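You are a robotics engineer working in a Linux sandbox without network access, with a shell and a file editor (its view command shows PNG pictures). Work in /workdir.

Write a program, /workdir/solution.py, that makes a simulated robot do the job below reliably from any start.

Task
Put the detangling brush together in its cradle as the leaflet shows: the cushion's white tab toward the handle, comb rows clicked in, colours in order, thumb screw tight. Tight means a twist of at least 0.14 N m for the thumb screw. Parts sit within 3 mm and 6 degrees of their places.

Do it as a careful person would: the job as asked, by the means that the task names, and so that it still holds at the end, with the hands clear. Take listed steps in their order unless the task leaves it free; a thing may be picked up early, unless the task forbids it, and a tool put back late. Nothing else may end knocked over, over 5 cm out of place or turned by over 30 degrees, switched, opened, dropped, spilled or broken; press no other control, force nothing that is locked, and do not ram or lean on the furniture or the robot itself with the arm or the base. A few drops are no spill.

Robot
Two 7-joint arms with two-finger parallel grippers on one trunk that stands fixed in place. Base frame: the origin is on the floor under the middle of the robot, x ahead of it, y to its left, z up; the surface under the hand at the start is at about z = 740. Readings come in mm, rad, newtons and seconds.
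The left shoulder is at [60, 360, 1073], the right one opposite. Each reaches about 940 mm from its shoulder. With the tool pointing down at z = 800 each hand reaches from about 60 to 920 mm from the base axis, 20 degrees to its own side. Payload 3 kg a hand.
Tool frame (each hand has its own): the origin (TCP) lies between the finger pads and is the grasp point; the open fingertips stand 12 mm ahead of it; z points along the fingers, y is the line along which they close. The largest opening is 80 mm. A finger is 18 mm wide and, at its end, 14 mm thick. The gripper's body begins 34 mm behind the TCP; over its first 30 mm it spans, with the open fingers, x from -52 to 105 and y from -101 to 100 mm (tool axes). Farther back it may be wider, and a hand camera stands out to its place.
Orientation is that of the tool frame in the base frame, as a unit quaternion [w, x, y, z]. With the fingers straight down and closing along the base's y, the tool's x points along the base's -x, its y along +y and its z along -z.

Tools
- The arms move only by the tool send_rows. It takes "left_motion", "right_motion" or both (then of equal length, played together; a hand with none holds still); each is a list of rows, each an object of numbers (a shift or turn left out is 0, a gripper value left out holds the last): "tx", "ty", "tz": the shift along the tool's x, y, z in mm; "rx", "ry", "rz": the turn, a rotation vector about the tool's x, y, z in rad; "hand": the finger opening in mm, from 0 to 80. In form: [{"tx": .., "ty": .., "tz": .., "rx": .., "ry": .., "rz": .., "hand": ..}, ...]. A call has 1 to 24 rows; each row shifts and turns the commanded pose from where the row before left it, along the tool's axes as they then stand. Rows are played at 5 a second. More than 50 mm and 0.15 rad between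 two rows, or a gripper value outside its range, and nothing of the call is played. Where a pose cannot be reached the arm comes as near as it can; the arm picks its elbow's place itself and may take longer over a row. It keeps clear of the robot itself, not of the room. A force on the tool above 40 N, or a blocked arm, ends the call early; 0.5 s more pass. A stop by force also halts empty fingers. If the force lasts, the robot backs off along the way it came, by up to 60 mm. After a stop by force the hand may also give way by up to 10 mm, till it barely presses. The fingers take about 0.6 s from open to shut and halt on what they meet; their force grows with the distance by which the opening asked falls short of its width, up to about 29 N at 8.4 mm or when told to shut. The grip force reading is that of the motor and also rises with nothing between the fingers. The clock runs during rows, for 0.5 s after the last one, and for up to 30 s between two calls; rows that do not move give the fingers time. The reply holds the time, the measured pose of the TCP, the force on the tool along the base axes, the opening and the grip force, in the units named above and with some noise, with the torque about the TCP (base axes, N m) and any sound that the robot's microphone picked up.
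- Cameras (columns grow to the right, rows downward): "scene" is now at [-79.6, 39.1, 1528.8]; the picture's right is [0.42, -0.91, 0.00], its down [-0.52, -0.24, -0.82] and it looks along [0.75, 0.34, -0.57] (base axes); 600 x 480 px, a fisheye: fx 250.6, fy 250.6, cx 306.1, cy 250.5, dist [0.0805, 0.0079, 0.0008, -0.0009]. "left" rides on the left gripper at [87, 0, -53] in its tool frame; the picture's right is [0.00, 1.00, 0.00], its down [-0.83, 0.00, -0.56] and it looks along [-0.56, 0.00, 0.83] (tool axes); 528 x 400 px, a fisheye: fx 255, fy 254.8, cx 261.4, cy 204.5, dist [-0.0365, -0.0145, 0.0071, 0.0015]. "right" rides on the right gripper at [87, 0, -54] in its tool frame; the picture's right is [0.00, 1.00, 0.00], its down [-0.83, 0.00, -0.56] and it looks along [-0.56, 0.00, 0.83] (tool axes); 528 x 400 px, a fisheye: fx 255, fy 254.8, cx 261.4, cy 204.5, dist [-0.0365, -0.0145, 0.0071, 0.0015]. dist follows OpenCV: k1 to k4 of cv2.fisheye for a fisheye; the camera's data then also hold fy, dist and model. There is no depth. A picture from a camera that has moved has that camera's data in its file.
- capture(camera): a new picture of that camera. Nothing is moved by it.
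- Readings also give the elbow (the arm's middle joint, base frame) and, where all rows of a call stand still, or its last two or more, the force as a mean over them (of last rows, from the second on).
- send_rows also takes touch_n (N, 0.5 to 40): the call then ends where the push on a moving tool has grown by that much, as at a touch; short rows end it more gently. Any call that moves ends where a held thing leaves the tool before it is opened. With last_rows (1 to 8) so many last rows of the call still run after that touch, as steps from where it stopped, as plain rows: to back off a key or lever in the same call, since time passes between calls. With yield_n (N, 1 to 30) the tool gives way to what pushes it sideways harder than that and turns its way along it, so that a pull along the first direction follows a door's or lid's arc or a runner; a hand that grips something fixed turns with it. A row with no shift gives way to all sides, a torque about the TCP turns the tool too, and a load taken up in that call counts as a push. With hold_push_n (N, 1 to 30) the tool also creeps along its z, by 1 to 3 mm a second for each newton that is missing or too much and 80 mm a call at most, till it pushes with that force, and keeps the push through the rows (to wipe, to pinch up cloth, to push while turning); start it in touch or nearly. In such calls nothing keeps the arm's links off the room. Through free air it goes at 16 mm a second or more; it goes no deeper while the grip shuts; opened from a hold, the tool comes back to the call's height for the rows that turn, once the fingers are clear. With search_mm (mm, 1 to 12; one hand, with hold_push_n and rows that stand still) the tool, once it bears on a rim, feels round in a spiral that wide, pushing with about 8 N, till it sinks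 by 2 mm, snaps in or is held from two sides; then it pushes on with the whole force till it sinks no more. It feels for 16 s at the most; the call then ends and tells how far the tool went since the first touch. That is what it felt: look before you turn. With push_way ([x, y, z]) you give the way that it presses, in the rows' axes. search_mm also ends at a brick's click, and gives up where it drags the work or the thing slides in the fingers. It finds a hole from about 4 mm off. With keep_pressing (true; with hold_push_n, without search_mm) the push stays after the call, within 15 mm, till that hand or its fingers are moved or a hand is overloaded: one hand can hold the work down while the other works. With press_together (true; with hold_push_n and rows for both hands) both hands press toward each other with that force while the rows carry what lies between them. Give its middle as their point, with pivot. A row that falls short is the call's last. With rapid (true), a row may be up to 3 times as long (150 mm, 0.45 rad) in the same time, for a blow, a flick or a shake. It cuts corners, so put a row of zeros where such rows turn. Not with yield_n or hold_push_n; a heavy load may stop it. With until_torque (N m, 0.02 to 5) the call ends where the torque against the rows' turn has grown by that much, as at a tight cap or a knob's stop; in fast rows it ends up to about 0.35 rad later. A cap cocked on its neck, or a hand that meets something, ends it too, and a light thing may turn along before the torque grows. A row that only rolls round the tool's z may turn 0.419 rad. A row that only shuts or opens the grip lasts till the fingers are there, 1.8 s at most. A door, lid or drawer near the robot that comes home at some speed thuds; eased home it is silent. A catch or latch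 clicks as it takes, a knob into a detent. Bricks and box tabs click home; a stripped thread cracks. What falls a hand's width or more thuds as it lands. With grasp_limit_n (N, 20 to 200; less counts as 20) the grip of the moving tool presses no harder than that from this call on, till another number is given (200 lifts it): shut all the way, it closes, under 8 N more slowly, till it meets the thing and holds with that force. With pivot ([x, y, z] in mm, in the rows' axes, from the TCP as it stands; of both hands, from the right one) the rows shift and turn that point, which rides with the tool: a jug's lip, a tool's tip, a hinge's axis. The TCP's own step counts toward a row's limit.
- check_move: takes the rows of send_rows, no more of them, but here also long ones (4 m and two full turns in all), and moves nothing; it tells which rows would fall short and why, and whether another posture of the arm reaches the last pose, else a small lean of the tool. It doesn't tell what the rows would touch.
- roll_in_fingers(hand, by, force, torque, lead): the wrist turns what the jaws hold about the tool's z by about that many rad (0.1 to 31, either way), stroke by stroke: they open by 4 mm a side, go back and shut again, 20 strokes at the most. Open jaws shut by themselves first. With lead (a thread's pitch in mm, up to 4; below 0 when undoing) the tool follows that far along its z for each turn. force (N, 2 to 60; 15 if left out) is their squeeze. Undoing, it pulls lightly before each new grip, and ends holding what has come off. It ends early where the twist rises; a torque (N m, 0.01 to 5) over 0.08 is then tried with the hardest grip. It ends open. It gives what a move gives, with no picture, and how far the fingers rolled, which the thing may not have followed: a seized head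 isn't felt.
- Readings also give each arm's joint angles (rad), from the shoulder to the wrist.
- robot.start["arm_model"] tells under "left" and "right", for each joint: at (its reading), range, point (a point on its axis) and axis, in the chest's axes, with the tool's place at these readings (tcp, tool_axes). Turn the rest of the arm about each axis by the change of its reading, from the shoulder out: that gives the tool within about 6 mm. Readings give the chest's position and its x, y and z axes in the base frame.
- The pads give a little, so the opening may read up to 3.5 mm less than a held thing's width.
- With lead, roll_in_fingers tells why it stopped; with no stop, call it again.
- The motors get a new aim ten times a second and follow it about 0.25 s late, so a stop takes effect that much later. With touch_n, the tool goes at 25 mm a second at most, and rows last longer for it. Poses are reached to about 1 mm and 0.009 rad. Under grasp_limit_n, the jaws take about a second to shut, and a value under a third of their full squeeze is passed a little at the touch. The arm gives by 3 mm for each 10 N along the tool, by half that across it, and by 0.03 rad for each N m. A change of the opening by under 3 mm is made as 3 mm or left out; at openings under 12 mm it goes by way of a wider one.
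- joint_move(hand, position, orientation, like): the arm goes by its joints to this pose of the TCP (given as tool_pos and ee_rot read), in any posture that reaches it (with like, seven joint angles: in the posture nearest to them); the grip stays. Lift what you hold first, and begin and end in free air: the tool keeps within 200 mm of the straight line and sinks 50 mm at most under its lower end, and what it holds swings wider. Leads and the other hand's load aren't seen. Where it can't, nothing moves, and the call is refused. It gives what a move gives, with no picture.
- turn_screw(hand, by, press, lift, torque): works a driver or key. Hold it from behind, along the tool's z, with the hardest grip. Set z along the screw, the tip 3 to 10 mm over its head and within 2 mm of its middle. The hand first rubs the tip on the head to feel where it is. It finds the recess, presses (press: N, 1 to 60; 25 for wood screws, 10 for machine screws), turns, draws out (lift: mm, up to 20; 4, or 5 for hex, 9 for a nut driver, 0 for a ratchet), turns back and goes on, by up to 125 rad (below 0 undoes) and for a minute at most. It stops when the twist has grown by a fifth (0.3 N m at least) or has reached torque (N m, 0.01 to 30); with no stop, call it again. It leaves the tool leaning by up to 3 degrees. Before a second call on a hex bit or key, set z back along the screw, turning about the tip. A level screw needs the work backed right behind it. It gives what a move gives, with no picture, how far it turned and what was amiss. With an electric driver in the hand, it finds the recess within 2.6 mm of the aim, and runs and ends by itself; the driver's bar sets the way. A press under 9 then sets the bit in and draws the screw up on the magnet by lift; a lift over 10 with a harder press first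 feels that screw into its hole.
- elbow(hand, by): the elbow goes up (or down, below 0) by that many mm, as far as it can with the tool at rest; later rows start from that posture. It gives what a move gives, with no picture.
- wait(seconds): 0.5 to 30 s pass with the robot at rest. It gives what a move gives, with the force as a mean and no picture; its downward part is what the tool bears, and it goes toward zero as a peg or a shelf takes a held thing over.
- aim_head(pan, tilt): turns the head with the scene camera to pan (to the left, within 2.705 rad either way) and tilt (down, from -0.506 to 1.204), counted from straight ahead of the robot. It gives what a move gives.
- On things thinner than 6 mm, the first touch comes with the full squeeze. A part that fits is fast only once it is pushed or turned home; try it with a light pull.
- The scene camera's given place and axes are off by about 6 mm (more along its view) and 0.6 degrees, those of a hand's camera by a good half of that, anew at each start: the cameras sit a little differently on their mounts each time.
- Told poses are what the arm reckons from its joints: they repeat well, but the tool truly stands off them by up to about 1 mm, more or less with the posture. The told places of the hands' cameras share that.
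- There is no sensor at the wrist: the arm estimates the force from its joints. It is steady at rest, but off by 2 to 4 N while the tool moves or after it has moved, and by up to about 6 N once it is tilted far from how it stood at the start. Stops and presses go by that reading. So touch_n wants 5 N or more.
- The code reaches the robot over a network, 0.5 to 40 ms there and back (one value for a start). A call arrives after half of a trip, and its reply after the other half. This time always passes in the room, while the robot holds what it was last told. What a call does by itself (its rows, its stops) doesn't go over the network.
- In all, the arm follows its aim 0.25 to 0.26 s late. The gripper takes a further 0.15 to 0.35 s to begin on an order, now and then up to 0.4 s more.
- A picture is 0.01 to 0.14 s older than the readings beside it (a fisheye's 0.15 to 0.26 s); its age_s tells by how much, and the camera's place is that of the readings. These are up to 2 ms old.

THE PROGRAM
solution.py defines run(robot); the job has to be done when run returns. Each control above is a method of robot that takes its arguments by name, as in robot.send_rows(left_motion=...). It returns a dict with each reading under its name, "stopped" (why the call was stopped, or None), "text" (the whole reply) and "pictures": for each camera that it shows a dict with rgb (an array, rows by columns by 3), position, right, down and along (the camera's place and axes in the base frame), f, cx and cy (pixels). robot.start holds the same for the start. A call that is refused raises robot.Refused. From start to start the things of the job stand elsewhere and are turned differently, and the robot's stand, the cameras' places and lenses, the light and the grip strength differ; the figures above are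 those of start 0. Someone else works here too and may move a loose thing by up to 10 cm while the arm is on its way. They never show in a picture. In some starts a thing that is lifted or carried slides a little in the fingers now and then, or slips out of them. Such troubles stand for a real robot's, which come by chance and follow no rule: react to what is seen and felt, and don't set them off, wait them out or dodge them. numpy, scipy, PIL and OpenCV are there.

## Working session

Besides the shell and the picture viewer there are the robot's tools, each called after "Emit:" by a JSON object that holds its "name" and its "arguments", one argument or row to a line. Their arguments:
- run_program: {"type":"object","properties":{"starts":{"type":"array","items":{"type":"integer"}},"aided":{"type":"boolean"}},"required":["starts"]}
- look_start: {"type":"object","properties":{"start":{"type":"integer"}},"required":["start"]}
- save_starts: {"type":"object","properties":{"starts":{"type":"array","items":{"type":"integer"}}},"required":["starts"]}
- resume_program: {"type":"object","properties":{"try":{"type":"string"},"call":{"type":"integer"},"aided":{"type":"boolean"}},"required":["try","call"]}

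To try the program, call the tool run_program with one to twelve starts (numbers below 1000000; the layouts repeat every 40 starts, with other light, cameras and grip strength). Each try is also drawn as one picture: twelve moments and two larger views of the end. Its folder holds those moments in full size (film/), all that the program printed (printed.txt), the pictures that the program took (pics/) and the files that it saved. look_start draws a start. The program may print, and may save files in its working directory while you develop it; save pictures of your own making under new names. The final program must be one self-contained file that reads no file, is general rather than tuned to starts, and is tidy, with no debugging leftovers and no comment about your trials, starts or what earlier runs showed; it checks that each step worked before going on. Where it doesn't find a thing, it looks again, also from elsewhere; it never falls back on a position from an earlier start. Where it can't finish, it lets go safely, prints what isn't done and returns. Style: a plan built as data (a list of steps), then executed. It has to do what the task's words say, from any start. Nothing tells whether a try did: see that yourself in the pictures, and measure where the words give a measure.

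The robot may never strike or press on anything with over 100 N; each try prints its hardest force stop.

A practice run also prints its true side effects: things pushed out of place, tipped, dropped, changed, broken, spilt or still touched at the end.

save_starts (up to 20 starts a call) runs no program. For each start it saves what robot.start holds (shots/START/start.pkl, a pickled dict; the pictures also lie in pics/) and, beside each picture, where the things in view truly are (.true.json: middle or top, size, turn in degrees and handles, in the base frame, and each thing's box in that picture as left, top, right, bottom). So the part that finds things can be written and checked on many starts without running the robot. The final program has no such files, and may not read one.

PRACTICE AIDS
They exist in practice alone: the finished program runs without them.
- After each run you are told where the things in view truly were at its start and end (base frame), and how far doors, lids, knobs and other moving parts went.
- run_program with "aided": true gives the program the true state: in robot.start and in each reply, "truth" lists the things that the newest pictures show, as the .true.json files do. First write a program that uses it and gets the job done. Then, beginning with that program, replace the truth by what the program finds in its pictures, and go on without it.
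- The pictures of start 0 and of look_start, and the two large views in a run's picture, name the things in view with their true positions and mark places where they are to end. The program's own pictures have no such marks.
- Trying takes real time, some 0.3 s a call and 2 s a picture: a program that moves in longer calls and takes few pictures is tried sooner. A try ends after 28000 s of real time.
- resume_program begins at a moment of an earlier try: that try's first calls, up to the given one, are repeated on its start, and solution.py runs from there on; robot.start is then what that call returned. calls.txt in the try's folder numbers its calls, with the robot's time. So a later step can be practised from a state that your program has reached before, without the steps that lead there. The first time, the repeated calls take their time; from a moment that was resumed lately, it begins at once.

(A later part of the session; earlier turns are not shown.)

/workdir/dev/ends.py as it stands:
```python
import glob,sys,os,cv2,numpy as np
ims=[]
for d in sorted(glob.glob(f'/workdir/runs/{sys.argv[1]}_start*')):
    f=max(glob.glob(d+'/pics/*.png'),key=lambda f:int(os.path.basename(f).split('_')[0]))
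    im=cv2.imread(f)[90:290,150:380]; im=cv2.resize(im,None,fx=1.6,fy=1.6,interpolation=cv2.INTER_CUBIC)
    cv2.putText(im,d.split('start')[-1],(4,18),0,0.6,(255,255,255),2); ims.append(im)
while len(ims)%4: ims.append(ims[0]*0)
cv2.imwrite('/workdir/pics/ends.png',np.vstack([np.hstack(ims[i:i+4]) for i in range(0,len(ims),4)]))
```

Emit:
{"name": "run_program", "arguments": {
  "starts": [206,207,208,209,210,211,212,213,214,215,216,217]
}}

```text
start 206: the program ran to its end; ended at 1334 s after 647 calls; force stops 0; side effects: none; picture: runs/051_start206/film.png
truly, at the start (base frame, mm): brush cushion middle [539.0, 93.0, 746.0], turned 2.0 degrees; brush frame middle [783.0, 93.0, 744.0], turned -2.0 degrees; red comb row middle [849.0, -317.0, 744.0], turned -100.0 degrees; orange comb row middle [657.0, -364.0, 744.0], turned 104.0 degrees; yellow comb row middle [659.0, 65.0, 744.0], turned -102.0 degrees; green comb row middle [562.0, -101.0, 744.0], turned 162.0 degrees; blue comb row middle [721.0, -27.0, 745.0], turned 173.0 degrees; thumb screw middle [731.0, -172.0, 751.0], turned -105.0 degrees; thumb nut middle [616.0, -422.0, 747.0], turned -90.0 degrees; brush back middle [641.0, -138.0, 755.0], turned -90.0 degrees; thumb nut middle [676.0, -422.0, 747.0], turned -90.0 degrees; hair towel middle [752.0, 289.0, 761.0], its own corners [[828.0, 365.0, 743.0], [760.0, 308.0, 743.0], [613.0, 343.0, 778.0], [716.0, 167.0, 746.0]], 28% lying open; crank middle [773.0, -413.0, 759.0], turned -5.0 degrees; mill stand middle [681.0, -552.0, 810.0], turned -90.0 degrees
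truly, at the end (base frame, mm): brush cushion middle [641.0, -85.0, 763.0], turned -90.0 degrees; brush frame middle [641.0, -95.0, 766.0], turned -90.0 degrees; red comb row middle [641.0, -50.0, 777.0], turned -90.0 degrees; orange comb row middle [641.0, -66.0, 777.0], turned -88.0 degrees; yellow comb row middle [641.0, -82.0, 777.0], turned -90.0 degrees; green comb row middle [641.0, -98.0, 777.0], turned -90.0 degrees; blue comb row middle [641.0, -114.0, 777.0], turned -90.0 degrees; thumb screw middle [641.0, -146.0, 769.0], turned 157.0 degrees; thumb nut middle [616.0, -422.0, 747.0], turned -90.0 degrees; thumb nut middle [676.0, -422.0, 747.0], turned -90.0 degrees
click the yellow comb row in: the right arm was stopped: stopped in row 2 (right hand): the held thing left the tool; the commanded pose is now the measured one
The brush is together and its screw is tight.

start 207: the program ran to its end; ended at 1268 s after 630 calls; force stops 0; side effects: none; picture: runs/051_start207/film.png
truly, at the start (base frame, mm): brush cushion middle [701.0, 177.0, 746.0], turned 1.0 degrees; brush frame middle [723.0, 104.0, 744.0], turned 2.0 degrees; red comb row middle [581.0, 148.0, 744.0], turned 49.0 degrees; orange comb row middle [796.0, 176.0, 744.0], turned -28.0 degrees; yellow comb row middle [785.0, 51.0, 744.0], turned -133.0 degrees; green comb row middle [506.0, 7.0, 744.0], turned -134.0 degrees; blue comb row middle [744.0, -208.0, 744.0], turned -34.0 degrees; thumb screw middle [810.0, -58.0, 751.0], turned -176.0 degrees; brush back middle [591.0, -88.0, 755.0], turned -90.0 degrees; hair towel middle [701.0, 339.0, 761.0], its own corners [[778.0, 415.0, 743.0], [710.0, 358.0, 743.0], [563.0, 393.0, 778.0], [666.0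, 217.0, 746.0]], 28% lying open; thumb nut middle [566.0, -372.0, 747.0], turned -90.0 degrees; thumb nut middle [626.0, -372.0, 747.0], turned -90.0 degrees; crank middle [723.0, -363.0, 759.0], turned -5.0 degrees; mill stand middle [631.0, -502.0, 810.0], turned -90.0 degrees
truly, at the end (base frame, mm): brush cushion middle [591.0, -34.0, 763.0], turned -91.0 degrees; brush frame middle [592.0, -43.0, 766.0], turned -91.0 degrees; red comb row middle [592.0, 1.0, 777.0], turned -90.0 degrees; orange comb row middle [592.0, -15.0, 777.0], turned -92.0 degrees; yellow comb row middle [591.0, -31.0, 777.0], turned -91.0 degrees; green comb row middle [591.0, -47.0, 777.0], turned -92.0 degrees; blue comb row middle [591.0, -63.0, 777.0], turned -91.0 degrees; thumb screw middle [591.0, -95.0, 769.0], turned -108.0 degrees; thumb nut middle [566.0, -372.0, 747.0], turned -90.0 degrees; mill stand middle [631.0, -502.0, 810.0], turned -90.0 degrees; thumb nut middle [626.0, -372.0, 747.0], turned -90.0 degrees; coarse sieve middle [566.0, -652.0, 753.0], turned -90.0 degrees
The brush is together and its screw is tight.

start 208: the program ran to its end; ended at 1315 s after 658 calls; force stops 0; side effects: none; picture: runs/051_start208/film.png
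truly, at the start (base frame, mm): brush cushion middle [487.0, 190.0, 746.0], turned -57.0 degrees; brush frame middle [671.0, 211.0, 744.0], turned 146.0 degrees; red comb row middle [797.0, 146.0, 744.0], turned -37.0 degrees; orange comb row middle [542.0, 284.0, 744.0], turned -164.0 degrees; yellow comb row middle [740.0, -158.0, 744.0], turned 124.0 degrees; green comb row middle [557.0, -168.0, 744.0], turned -70.0 degrees; blue comb row middle [665.0, -87.0, 744.0], turned -174.0 degrees; thumb screw middle [758.0, 36.0, 751.0], turned 80.0 degrees; brush back middle [591.0, 12.0, 755.0], turned -90.0 degrees; thumb nut middle [566.0, -272.0, 747.0], turned -90.0 degrees; hair towel middle [701.0, 439.0, 761.0], its own corners [[778.0, 515.0, 743.0], [710.0, 458.0, 743.0], [563.0, 493.0, 778.0], [666.0, 317.0, 746.0]], 28% lying open; thumb nut middle [626.0, -272.0, 747.0], turned -90.0 degrees; mill stand middle [631.0, -402.0, 810.0], turned -90.0 degrees; crank middle [723.0, -263.0, 759.0], turned -5.0 degrees
truly, at the end (base frame, mm): brush cushion middle [591.0, 66.0, 763.0], turned -91.0 degrees; brush frame middle [592.0, 56.0, 766.0], turned -91.0 degrees; red comb row middle [592.0, 100.0, 777.0], turned -91.0 degrees; orange comb row middle [592.0, 84.0, 777.0], turned -91.0 degrees; yellow comb row middle [591.0, 68.0, 777.0], turned -91.0 degrees; green comb row middle [591.0, 52.0, 777.0], turned -91.0 degrees; blue comb row middle [591.0, 36.0, 777.0], turned -91.0 degrees; thumb screw middle [591.0, 4.0, 769.0], turned -100.0 degrees; coarse sieve middle [566.0, -552.0, 753.0], turned -90.0 degrees; mill stand middle [631.0, -402.0, 810.0], turned -90.0 degrees; thumb nut middle [566.0, -272.0, 747.0], turned -90.0 degrees; fine sieve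 middle [656.0, -552.0, 753.0], turned -90.0 degrees; thumb nut middle [626.0, -272.0, 747.0], turned -90.0 degrees
The brush is together and its screw is tight.

start 209: the program ran to its end; ended at 1297 s after 644 calls; force stops 0; side effects: none; picture: runs/051_start209/film.png
truly, at the start (base frame, mm): brush cushion middle [514.0, 123.0, 746.0], turned 104.0 degrees; brush frame middle [680.0, 107.0, 744.0], turned -20.0 degrees; red comb row middle [768.0, -159.0, 744.0], turned -155.0 degrees; orange comb row middle [786.0, 92.0, 744.0], turned -91.0 degrees; yellow comb row middle [534.0, -95.0, 748.0], turned 157.0 degrees; green comb row middle [772.0, -90.0, 744.0], turned 150.0 degrees; blue comb row middle [657.0, -20.0, 744.0], turned 147.0 degrees; thumb screw middle [780.0, -15.0, 751.0], turned 141.0 degrees; thumb nut middle [626.0, -372.0, 747.0], turned -90.0 degrees; thumb nut middle [566.0, -372.0, 747.0], turned -90.0 degrees; crank middle [723.0, -363.0, 759.0], turned -5.0 degrees; mill stand middle [631.0, -502.0, 810.0], turned -90.0 degrees; brush back middle [591.0, -88.0, 755.0], turned -90.0 degrees; hair towel middle [701.0, 339.0, 761.0], its own corners [[778.0, 415.0, 743.0], [710.0, 358.0, 743.0], [563.0, 393.0, 778.0], [666.0, 217.0, 746.0]], 28% lying open; bridge bar middle [746.0, -502.0, 745.0], turned -87.0 degrees; leaflet middle [928.0, -50.0, 873.0], turned -89.0 degrees
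truly, at the end (base frame, mm): brush cushion middle [592.0, -34.0, 763.0], turned -90.0 degrees; brush frame middle [591.0, -43.0, 766.0], turned -91.0 degrees; red comb row middle [592.0, 1.0, 777.0], turned -89.0 degrees; orange comb row middle [592.0, -15.0, 777.0], turned -90.0 degrees; yellow comb row middle [592.0, -31.0, 777.0], turned -90.0 degrees; green comb row middle [592.0, -47.0, 777.0], turned -89.0 degrees; blue comb row middle [592.0, -63.0, 777.0], turned -89.0 degrees; thumb screw middle [591.0, -95.0, 769.0], turned -99.0 degrees; thumb nut middle [566.0, -372.0, 747.0], turned -90.0 degrees; mill stand middle [631.0, -502.0, 810.0], turned -90.0 degrees; thumb nut middle [626.0, -372.0, 747.0], turned -90.0 degrees; coarse sieve middle [566.0, -652.0, 753.0], turned -90.0 degrees
The brush is together and its screw is tight.

start 210: the program ran to its end; ended at 1517 s after 761 calls; force stops 0; side effects: none; picture: runs/051_start210/film.png
truly, at the start (base frame, mm): brush cushion middle [787.0, -78.0, 746.0], turned -104.0 degrees; brush frame middle [665.0, 30.0, 744.0], turned 1.0 degrees; red comb row middle [630.0, 40.0, 747.0], turned -97.0 degrees; orange comb row middle [484.0, -172.0, 744.0], turned -37.0 degrees; yellow comb row middle [773.0, 65.0, 744.0], turned -158.0 degrees; green comb row middle [465.0, -100.0, 744.0], turned -40.0 degrees; blue comb row middle [648.0, 91.0, 744.0], turned -44.0 degrees; thumb screw middle [603.0, -363.0, 751.0], turned 173.0 degrees; hair towel middle [702.0, 239.0, 761.0], its own corners [[778.0, 315.0, 743.0], [710.0, 258.0, 743.0], [563.0, 293.0, 778.0], [666.0, 117.0, 746.0]], 28% lying open; brush back middle [591.0, -188.0, 755.0], turned -90.0 degrees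; thumb nut middle [566.0, -472.0, 747.0], turned -90.0 degrees; thumb nut middle [626.0, -472.0, 747.0], turned -90.0 degrees; crank middle [723.0, -463.0, 759.0], turned -5.0 degrees; mini blender base middle [739.0, 447.0, 782.0], turned -90.0 degrees; mill stand middle [631.0, -602.0, 810.0], turned -90.0 degrees; leaflet middle [924.0, 482.0, 873.0], turned -90.0 degrees
truly, at the end (base frame, mm): brush cushion middle [591.0, -135.0, 763.0], turned -90.0 degrees; brush frame middle [591.0, -146.0, 766.0], turned -91.0 degrees; red comb row middle [591.0, -101.0, 777.0], turned -90.0 degrees; orange comb row middle [591.0, -117.0, 777.0], turned -90.0 degrees; yellow comb row middle [591.0, -133.0, 777.0], turned -91.0 degrees; green comb row middle [591.0, -149.0, 777.0], turned -91.0 degrees; blue comb row middle [591.0, -165.0, 777.0], turned -90.0 degrees; thumb screw middle [591.0, -196.0, 769.0], turned -89.0 degrees; thumb nut middle [566.0, -472.0, 747.0], turned -90.0 degrees; thumb nut middle [626.0, -472.0, 747.0], turned -90.0 degrees; mill stand middle [631.0, -602.0, 810.0], turned -90.0 degrees
put the cushion in, tab toward the handle: the fingers did not close on the cushion as expected
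put the cushion in, tab toward the handle: the right arm was stopped: stopped in row 6 (right hand): the held thing left the tool; the commanded pose is now the measured one
click the orange comb row in: the right arm was stopped: stopped in row 5 (right hand): the held thing left the tool; the commanded pose is now the measured one
The brush is together and its screw is tight.

start 211: the program ran to its end; ended at 1452 s after 708 calls; force stops 0; side effects: none; picture: runs/051_start211/film.png
truly, at the start (base frame, mm): brush cushion middle [454.0, 4.0, 746.0], turned 123.0 degrees; brush frame middle [723.0, 54.0, 744.0], turned 2.0 degrees; red comb row middle [560.0, -330.0, 744.0], turned 115.0 degrees; orange comb row middle [722.0, 113.0, 744.0], turned 85.0 degrees; yellow comb row middle [591.0, 55.0, 744.0], turned 158.0 degrees; green comb row middle [784.0, -184.0, 744.0], turned 46.0 degrees; blue comb row middle [796.0, 61.0, 747.0], turned 12.0 degrees; thumb screw middle [755.0, -88.0, 754.0], turned -24.0 degrees; hair towel middle [702.0, 289.0, 761.0], its own corners [[778.0, 365.0, 743.0], [710.0, 308.0, 743.0], [563.0, 343.0, 778.0], [666.0, 167.0, 746.0]], 28% lying open; thumb nut middle [566.0, -422.0, 747.0], turned -90.0 degrees; thumb nut middle [626.0, -422.0, 747.0], turned -90.0 degrees; brush back middle [591.0, -138.0, 755.0], turned -90.0 degrees; crank middle [723.0, -413.0, 759.0], turned -5.0 degrees; mill stand middle [631.0, -552.0, 810.0], turned -90.0 degrees; leaflet middle [933.0, -82.0, 873.0], turned -90.0 degrees; mini blender base middle [739.0, 497.0, 782.0], turned -90.0 degrees
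truly, at the end (base frame, mm): brush cushion middle [592.0, -83.0, 763.0], turned -90.0 degrees; brush frame middle [593.0, -93.0, 766.0], turned -90.0 degrees; red comb row middle [592.0, -49.0, 777.0], turned -90.0 degrees; orange comb row middle [592.0, -65.0, 777.0], turned -90.0 degrees; yellow comb row middle [592.0, -81.0, 777.0], turned -92.0 degrees; green comb row middle [592.0, -97.0, 777.0], turned -90.0 degrees; blue comb row middle [592.0, -113.0, 777.0], turned -92.0 degrees; thumb screw middle [592.0, -145.0, 769.0], turned -160.0 degrees; thumb nut middle [566.0, -422.0, 747.0], turned -90.0 degrees; thumb nut middle [626.0, -422.0, 747.0], turned -90.0 degrees; mill stand middle [631.0, -552.0, 810.0], turned -90.0 degrees
click the yellow comb row in: the yellow row has slid in the fingers
lay the frame on: the right arm was stopped: stopped in row 5 (right hand): the held thing left the tool; the commanded pose is now the measured one
The brush is together and its screw is tight.

start 212: the program ran to its end; ended at 1290 s after 641 calls; force stops 0; side effects: none; picture: runs/051_start212/film.png
truly, at the start (base frame, mm): brush cushion middle [649.0, 142.0, 746.0], turned -55.0 degrees; brush frame middle [829.0, -105.0, 744.0], turned 85.0 degrees; red comb row middle [586.0, -264.0, 744.0], turned 26.0 degrees; orange comb row middle [716.0, -103.0, 744.0], turned -1.0 degrees; yellow comb row middle [727.0, -249.0, 744.0], turned -98.0 degrees; green comb row middle [829.0, -223.0, 744.0], turned 163.0 degrees; blue comb row middle [515.0, 120.0, 744.0], turned -149.0 degrees; thumb screw middle [778.0, 162.0, 751.0], turned 131.0 degrees; thumb nut middle [616.0, -372.0, 747.0], turned -90.0 degrees; thumb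 nut middle [676.0, -372.0, 747.0], turned -90.0 degrees; mill stand middle [681.0, -502.0, 810.0], turned -90.0 degrees; hair towel middle [752.0, 339.0, 761.0], its own corners [[828.0, 415.0, 743.0], [760.0, 358.0, 743.0], [613.0, 393.0, 778.0], [716.0, 216.0, 746.0]], 28% lying open; crank middle [773.0, -364.0, 759.0], turned -5.0 degrees; brush back middle [641.0, -88.0, 755.0], turned -90.0 degrees; bridge bar middle [796.0, -502.0, 745.0], turned -87.0 degrees; coarse sieve middle [616.0, -652.0, 753.0], turned -90.0 degrees
truly, at the end (base frame, mm): brush cushion middle [642.0, -34.0, 763.0], turned -90.0 degrees; brush frame middle [642.0, -44.0, 766.0], turned -90.0 degrees; red comb row middle [642.0, 0.0, 777.0], turned -90.0 degrees; orange comb row middle [642.0, -16.0, 777.0], turned -90.0 degrees; yellow comb row middle [642.0, -32.0, 777.0], turned -90.0 degrees; green comb row middle [642.0, -48.0, 777.0], turned -89.0 degrees; blue comb row middle [642.0, -64.0, 777.0], turned -90.0 degrees; thumb screw middle [642.0, -95.0, 769.0], turned -122.0 degrees; thumb nut middle [616.0, -372.0, 747.0], turned -90.0 degrees; mill stand middle [681.0, -502.0, 810.0], turned -90.0 degrees
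The brush is together and its screw is tight.

start 213: the program ran to its end; ended at 1322 s after 654 calls; force stops 0; side effects: none; picture: runs/051_start213/film.png
truly, at the start (base frame, mm): brush cushion middle [399.0, -27.0, 746.0], turned -116.0 degrees; brush frame middle [663.0, 59.0, 744.0], turned -161.0 degrees; red comb row middle [777.0, 97.0, 744.0], turned -106.0 degrees; orange comb row middle [698.0, 27.0, 748.0], turned -100.0 degrees; yellow comb row middle [667.0, -210.0, 744.0], turned -173.0 degrees; green comb row middle [784.0, -196.0, 744.0], turned -91.0 degrees; blue comb row middle [614.0, -297.0, 744.0], turned 28.0 degrees; thumb screw middle [778.0, -111.0, 751.0], turned -177.0 degrees; thumb nut middle [566.0, -422.0, 747.0], turned -90.0 degrees; thumb nut middle [626.0, -422.0, 747.0], turned -90.0 degrees; mill stand middle [631.0, -552.0, 810.0], turned -90.0 degrees; hair towel middle [702.0, 289.0, 761.0], its own corners [[778.0, 365.0, 743.0], [710.0, 308.0, 743.0], [563.0, 343.0, 778.0], [666.0, 166.0, 746.0]], 28% lying open; crank middle [723.0, -414.0, 759.0], turned -5.0 degrees; bridge bar middle [746.0, -552.0, 745.0], turned -87.0 degrees; coarse sieve middle [566.0, -702.0, 753.0], turned -90.0 degrees; brush back middle [591.0, -138.0, 755.0], turned -90.0 degrees
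truly, at the end (base frame, mm): brush cushion middle [592.0, -84.0, 763.0], turned -91.0 degrees; brush frame middle [591.0, -93.0, 766.0], turned -91.0 degrees; red comb row middle [592.0, -49.0, 777.0], turned -92.0 degrees; orange comb row middle [592.0, -65.0, 777.0], turned -91.0 degrees; yellow comb row middle [592.0, -81.0, 777.0], turned -91.0 degrees; green comb row middle [591.0, -97.0, 777.0], turned -92.0 degrees; blue comb row middle [591.0, -113.0, 777.0], turned -91.0 degrees; thumb screw middle [591.0, -145.0, 769.0], turned -153.0 degrees; thumb nut middle [566.0, -422.0, 747.0], turned -90.0 degrees; thumb nut middle [626.0, -422.0, 747.0], turned -90.0 degrees; mill stand middle [631.0, -552.0, 810.0], turned -90.0 degrees
The brush is together and its screw is tight.

start 214: the program ran to its end; ended at 1409 s after 716 calls; force stops 0; side effects: none; picture: runs/051_start214/film.png
truly, at the start (base frame, mm): brush cushion middle [546.0, 123.0, 746.0], turned -61.0 degrees; brush frame middle [688.0, 147.0, 744.0], turned 21.0 degrees; red comb row middle [845.0, -260.0, 744.0], turned -78.0 degrees; orange comb row middle [607.0, -133.0, 744.0], turned -100.0 degrees; yellow comb row middle [802.0, 130.0, 744.0], turned 3.0 degrees; green comb row middle [732.0, -263.0, 744.0], turned -2.0 degrees; blue comb row middle [862.0, 112.0, 744.0], turned 35.0 degrees; thumb screw middle [750.0, 23.0, 751.0], turned -177.0 degrees; thumb nut middle [666.0, -322.0, 747.0], turned -90.0 degrees; thumb nut middle [726.0, -322.0, 747.0], turned -90.0 degrees; crank middle [823.0, -314.0, 759.0], turned -5.0 degrees; brush back middle [691.0, -38.0, 755.0], turned -90.0 degrees; mill stand middle [731.0, -452.0, 810.0], turned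 -90.0 degrees; hair towel middle [802.0, 389.0, 761.0], its own corners [[878.0, 465.0, 743.0], [810.0, 408.0, 743.0], [663.0, 443.0, 778.0], [766.0, 266.0, 746.0]], 28% lying open; bridge bar middle [846.0, -452.0, 745.0], turned -87.0 degrees
truly, at the end (base frame, mm): brush cushion middle [692.0, 16.0, 763.0], turned -90.0 degrees; brush frame middle [692.0, 6.0, 766.0], turned -90.0 degrees; red comb row middle [692.0, 50.0, 777.0], turned -90.0 degrees; orange comb row middle [692.0, 34.0, 777.0], turned -91.0 degrees; yellow comb row middle [692.0, 18.0, 777.0], turned -90.0 degrees; green comb row middle [692.0, 2.0, 777.0], turned -90.0 degrees; blue comb row middle [692.0, -14.0, 777.0], turned -90.0 degrees; thumb screw middle [691.0, -46.0, 769.0], turned 76.0 degrees
put the cushion in, tab toward the handle: the right arm was stopped: stopped in row 5 (right hand): the held thing left the tool; the commanded pose is now the measured one
click the blue comb row in: the left arm was stopped: stopped in row 16 (left hand): the held thing left the tool; the commanded pose is now the measured one
The brush is together and its screw is tight.

start 215: the program ran to its end; ended at 1377 s after 689 calls; force stops 0; side effects: none; picture: runs/051_start215/film.png
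truly, at the start (base frame, mm): brush cushion middle [564.0, 100.0, 746.0], turned -1.0 degrees; brush frame middle [683.0, 130.0, 744.0], turned -101.0 degrees; red comb row middle [477.0, 61.0, 744.0], turned 116.0 degrees; orange comb row middle [628.0, -255.0, 744.0], turned -1.0 degrees; yellow comb row middle [762.0, -1.0, 744.0], turned -73.0 degrees; green comb row middle [502.0, -34.0, 744.0], turned -88.0 degrees; blue comb row middle [755.0, 126.0, 744.0], turned -107.0 degrees; thumb screw middle [767.0, -114.0, 751.0], turned -97.0 degrees; brush back middle [591.0, -88.0, 755.0], turned -90.0 degrees; crank middle [723.0, -364.0, 759.0], turned -5.0 degrees; leaflet middle [918.0, -65.0, 873.0], turned -91.0 degrees; thumb nut middle [626.0, -372.0, 747.0], turned -90.0 degrees; thumb nut middle [566.0, -372.0, 747.0], turned -90.0 degrees; hair towel middle [702.0, 339.0, 761.0], its own corners [[778.0, 415.0, 743.0], [710.0, 358.0, 743.0], [563.0, 393.0, 778.0], [666.0, 216.0, 746.0]], 28% lying open; mill stand middle [631.0, -502.0, 810.0], turned -90.0 degrees; bridge bar middle [746.0, -502.0, 745.0], turned -87.0 degrees
truly, at the end (base frame, mm): brush cushion middle [592.0, -33.0, 763.0], turned -90.0 degrees; brush frame middle [593.0, -43.0, 766.0], turned -90.0 degrees; red comb row middle [592.0, 1.0, 777.0], turned -90.0 degrees; orange comb row middle [592.0, -15.0, 777.0], turned -90.0 degrees; yellow comb row middle [592.0, -31.0, 777.0], turned -89.0 degrees; green comb row middle [592.0, -47.0, 777.0], turned -91.0 degrees; blue comb row middle [592.0, -63.0, 777.0], turned -90.0 degrees; thumb screw middle [592.0, -95.0, 769.0], turned -98.0 degrees; thumb nut middle [566.0, -372.0, 747.0], turned -90.0 degrees; mill stand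 middle [631.0, -502.0, 810.0], turned -90.0 degrees; thumb nut middle [626.0, -372.0, 747.0], turned -90.0 degrees; coarse sieve middle [566.0, -652.0, 753.0], turned -90.0 degrees
click the orange comb row in: the right arm was stopped: stopped in row 11 (right hand): the held thing left the tool; the commanded pose is now the measured one
lay the frame on: the left arm was stopped: stopped in row 7 (left hand): the held thing left the tool; the commanded pose is now the measured one
tighten the thumb screw: the right arm was stopped: stopped in row 5 (right hand): the force on the tool changed by as much as was asked; the commanded pose now lies on the row's line, as far along as the tool got
tighten the thumb screw: the right arm was stopped: stopped in row 12 (right hand): the force on the tool changed by as much as was asked; the commanded pose now lies on the row's line, as far along as the tool got
The brush is together and its screw is tight.

start 216: the program ran to its end; ended at 1459 s after 709 calls; force stops 0; side effects: none; picture: runs/051_start216/film.png
truly, at the start (base frame, mm): brush cushion middle [473.0, 54.0, 746.0], turned -86.0 degrees; brush frame middle [749.0, 111.0, 744.0], turned 105.0 degrees; red comb row middle [654.0, -212.0, 744.0], turned 6.0 degrees; orange comb row middle [652.0, 97.0, 744.0], turned -16.0 degrees; yellow comb row middle [768.0, -226.0, 744.0], turned 107.0 degrees; green comb row middle [671.0, 23.0, 745.0], turned 165.0 degrees; blue comb row middle [786.0, -11.0, 744.0], turned 115.0 degrees; thumb screw middle [721.0, -23.0, 755.0], turned -97.0 degrees; hair towel middle [701.0, 339.0, 761.0], its own corners [[778.0, 415.0, 743.0], [710.0, 358.0, 743.0], [563.0, 393.0, 778.0], [666.0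, 217.0, 746.0]], 28% lying open; brush back middle [591.0, -88.0, 755.0], turned -90.0 degrees; leaflet middle [933.0, -32.0, 873.0], turned -90.0 degrees; thumb nut middle [566.0, -372.0, 747.0], turned -90.0 degrees; thumb nut middle [626.0, -372.0, 747.0], turned -90.0 degrees; crank middle [723.0, -363.0, 759.0], turned -5.0 degrees; mill stand middle [631.0, -502.0, 810.0], turned -90.0 degrees; bridge bar middle [746.0, -502.0, 745.0], turned -87.0 degrees
truly, at the end (base frame, mm): brush cushion middle [591.0, -35.0, 763.0], turned -90.0 degrees; brush frame middle [590.0, -45.0, 766.0], turned -90.0 degrees; red comb row middle [591.0, 0.0, 777.0], turned -90.0 degrees; orange comb row middle [591.0, -16.0, 777.0], turned -90.0 degrees; yellow comb row middle [591.0, -32.0, 777.0], turned -92.0 degrees; green comb row middle [591.0, -48.0, 777.0], turned -90.0 degrees; blue comb row middle [590.0, -64.0, 777.0], turned -90.0 degrees; thumb screw middle [591.0, -96.0, 769.0], turned -134.0 degrees; thumb nut middle [566.0, -372.0, 747.0], turned -90.0 degrees; mill stand middle [631.0, -502.0, 810.0], turned -90.0 degrees; thumb nut middle [626.0, -372.0, 747.0], turned -90.0 degrees; coarse sieve middle [566.0, -652.0, 753.0], turned -90.0 degrees
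click the orange comb row in: the orange row has slid in the fingers
click the yellow comb row in: the right arm was stopped: stopped in row 23 (right hand): the held thing left the tool; the commanded pose is now the measured one
click the green comb row in: the right arm was stopped: stopped in row 11 (right hand): the held thing left the tool; the commanded pose is now the measured one
click the blue comb row in: the right arm was stopped: stopped in row 12 (right hand): the held thing left the tool; the commanded pose is now the measured one
The brush is together and its screw is tight.

start 217: the program ran to its end; ended at 1377 s after 667 calls; force stops 0; side effects: none; picture: runs/051_start217/film.png
truly, at the start (base frame, mm): brush cushion middle [488.0, 165.0, 746.0], turned -104.0 degrees; brush frame middle [771.0, 212.0, 744.0], turned -107.0 degrees; red comb row middle [759.0, -151.0, 744.0], turned 167.0 degrees; orange comb row middle [800.0, 2.0, 744.0], turned 30.0 degrees; yellow comb row middle [649.0, -140.0, 744.0], turned 61.0 degrees; green comb row middle [690.0, 203.0, 744.0], turned 6.0 degrees; blue comb row middle [631.0, 198.0, 744.0], turned 1.0 degrees; thumb screw middle [683.0, -72.0, 751.0], turned 72.0 degrees; thumb nut middle [566.0, -272.0, 747.0], turned -90.0 degrees; thumb nut middle [626.0, -272.0, 747.0], turned -90.0 degrees; mill stand middle [631.0, -402.0, 810.0], turned -90.0 degrees; crank middle [723.0, -264.0, 759.0], turned -5.0 degrees; brush back middle [591.0, 12.0, 755.0], turned -90.0 degrees; hair towel middle [702.0, 439.0, 761.0], its own corners [[778.0, 515.0, 743.0], [710.0, 458.0, 743.0], [563.0, 493.0, 778.0], [666.0, 316.0, 746.0]], 28% lying open; bridge bar middle [746.0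, -402.0, 745.0], turned -87.0 degrees
truly, at the end (base frame, mm): brush cushion middle [592.0, 67.0, 763.0], turned -90.0 degrees; brush frame middle [592.0, 57.0, 766.0], turned -90.0 degrees; red comb row middle [592.0, 101.0, 777.0], turned -90.0 degrees; orange comb row middle [592.0, 85.0, 777.0], turned -91.0 degrees; yellow comb row middle [592.0, 69.0, 777.0], turned -90.0 degrees; green comb row middle [592.0, 53.0, 777.0], turned -90.0 degrees; blue comb row middle [591.0, 37.0, 777.0], turned -90.0 degrees; thumb screw middle [592.0, 5.0, 769.0], turned -114.0 degrees; coarse sieve middle [566.0, -552.0, 753.0], turned -90.0 degrees; mill stand middle [631.0, -402.0, 810.0], turned -90.0 degrees; thumb nut middle [566.0, -272.0, 747.0], turned -90.0 degrees; fine sieve middle [656.0, -552.0, 753.0], turned -90.0 degrees; thumb nut middle [626.0, -272.0, 747.0], turned -90.0 degrees
The brush is together and its screw is tight.
```

```bash
cd /workdir && cmp solution.py dev/final_e.py && echo SAME && wc -l solution.py && ./py dev/ends.py 051; ls pics | tail -5
```

```text
SAME
1878 solution.py
l028.png
l030.png
m.png
m1.png
m2.png
```

```bash
cd /workdir; ls
```

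```text
__pycache__
data
dev
pics
py
runs
shots
solution.py
start0
```

View /workdir/pics/ends.png

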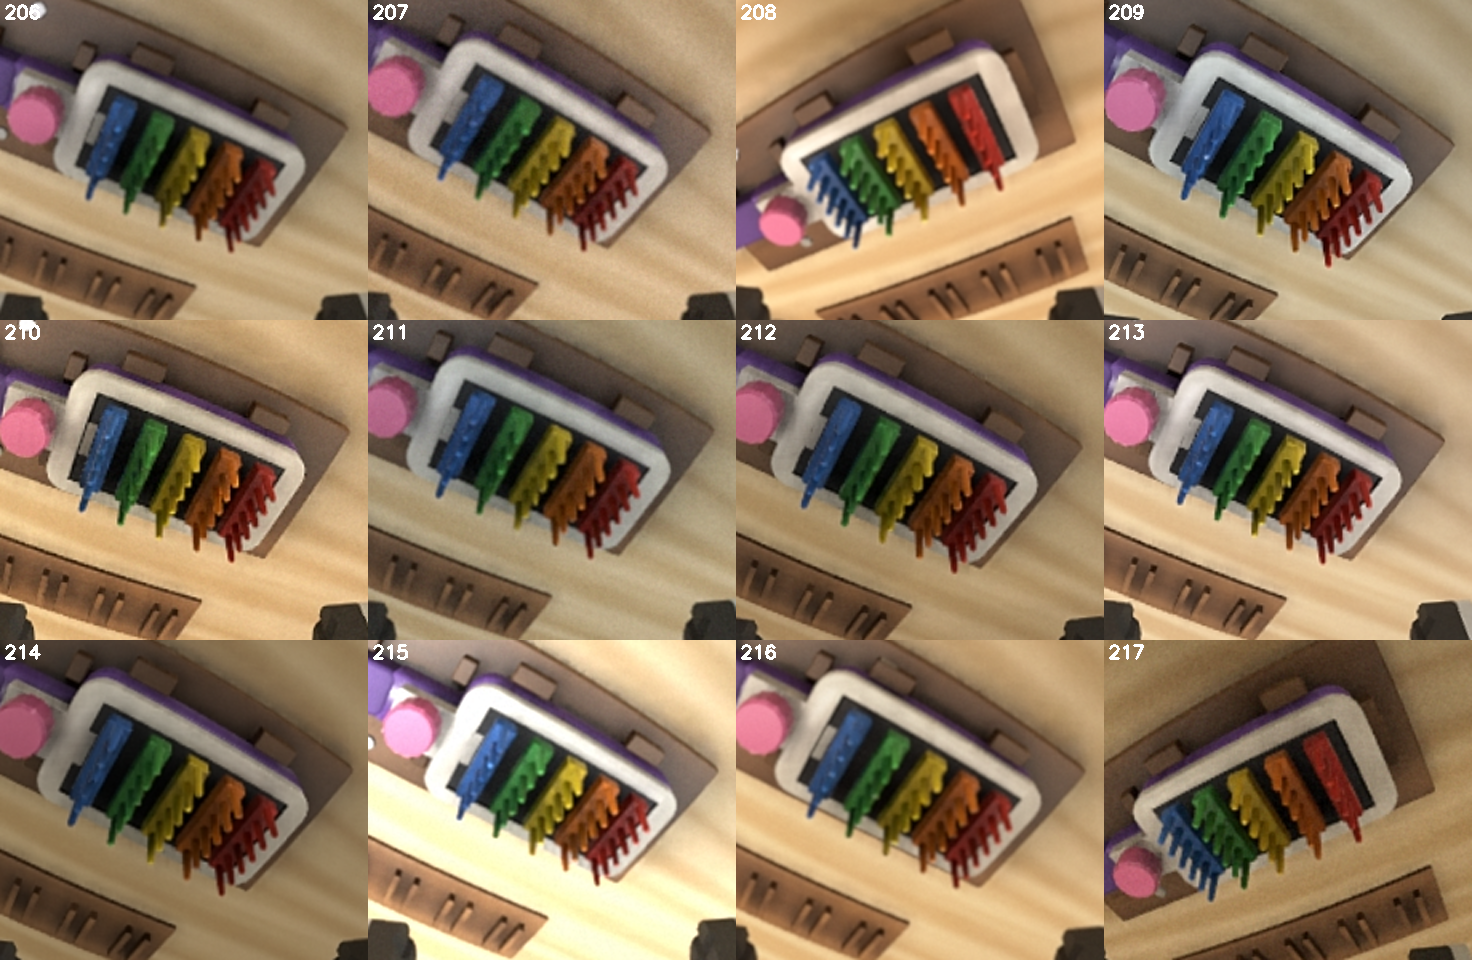

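```bash
cd /workdir && ls -la pics/ends.png && ls runs | grep '^051' && for d in runs/051*; do echo "== $d"; cat $d/printed.txt | cut -c1-160 | tail -30; done; ls runs | sed 's/_.*//' | sort | uniq -c | tr '\n' ' '
```

```text
-rw-r--r-- 1 agent agent 2060663 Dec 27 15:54 pics/ends.png
051_start206
051_start207
051_start208
051_start209
051_start210
051_start211
051_start212
051_start213
051_start214
051_start215
051_start216
051_start217
== runs/051_start206
click the yellow comb row in: the right arm was stopped: stopped in row 2 (right hand): the held thing left the tool; the commanded pose is now the measured one
The brush is together and its screw is tight.
== runs/051_start207
The brush is together and its screw is tight.
== runs/051_start208
The brush is together and its screw is tight.
== runs/051_start209
The brush is together and its screw is tight.
== runs/051_start210
put the cushion in, tab toward the handle: the fingers did not close on the cushion as expected
put the cushion in, tab toward the handle: the right arm was stopped: stopped in row 6 (right hand): the held thing left the tool; the commanded pose is now the
click the orange comb row in: the right arm was stopped: stopped in row 5 (right hand): the held thing left the tool; the commanded pose is now the measured one
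The brush is together and its screw is tight.
== runs/051_start211
click the yellow comb row in: the yellow row has slid in the fingers
lay the frame on: the right arm was stopped: stopped in row 5 (right hand): the held thing left the tool; the commanded pose is now the measured one
The brush is together and its screw is tight.
== runs/051_start212
The brush is together and its screw is tight.
== runs/051_start213
The brush is together and its screw is tight.
== runs/051_start214
put the cushion in, tab toward the handle: the right arm was stopped: stopped in row 5 (right hand): the held thing left the tool; the commanded pose is now the
click the blue comb row in: the left arm was stopped: stopped in row 16 (left hand): the held thing left the tool; the commanded pose is now the measured one
The brush is together and its screw is tight.
== runs/051_start215
click the orange comb row in: the right arm was stopped: stopped in row 11 (right hand): the held thing left the tool; the commanded pose is now the measured on
lay the frame on: the left arm was stopped: stopped in row 7 (left hand): the held thing left the tool; the commanded pose is now the measured one
tighten the thumb screw: the right arm was stopped: stopped in row 5 (right hand): the force on the tool changed by as much as was asked; the commanded pose now
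tighten the thumb screw: the right arm was stopped: stopped in row 12 (right hand): the force on the tool changed by as much as was asked; the commanded pose no
The brush is together and its screw is tight.
== runs/051_start216
click the orange comb row in: the orange row has slid in the fingers
click the yellow comb row in: the right arm was stopped: stopped in row 23 (right hand): the held thing left the tool; the commanded pose is now the measured on
click the green comb row in: the right arm was stopped: stopped in row 11 (right hand): the held thing left the tool; the commanded pose is now the measured one
click the blue comb row in: the right arm was stopped: stopped in row 12 (right hand): the held thing left the tool; the commanded pose is now the measured one
The brush is together and its screw is tight.
== runs/051_start217
The brush is together and its screw is tight.
      1 002       1 004       1 005       1 006       1 007       1 008       1 009       1 010       1 011       1 012       1 013       1 014       2 015      12 016       1 017       6 018      12 019      12 020      12 021      12 022      12 023       1 024      12 025      12 026      12 027       1 028      12 029      12 030      12 031       8 032      12 033       1 034      12 035      10 036      10 037       8 038       8 039       8 040      12 041      12 042       2 043       8 044       4 045       1 046      12 047       3 048       1 049       8 050      12 051 
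```

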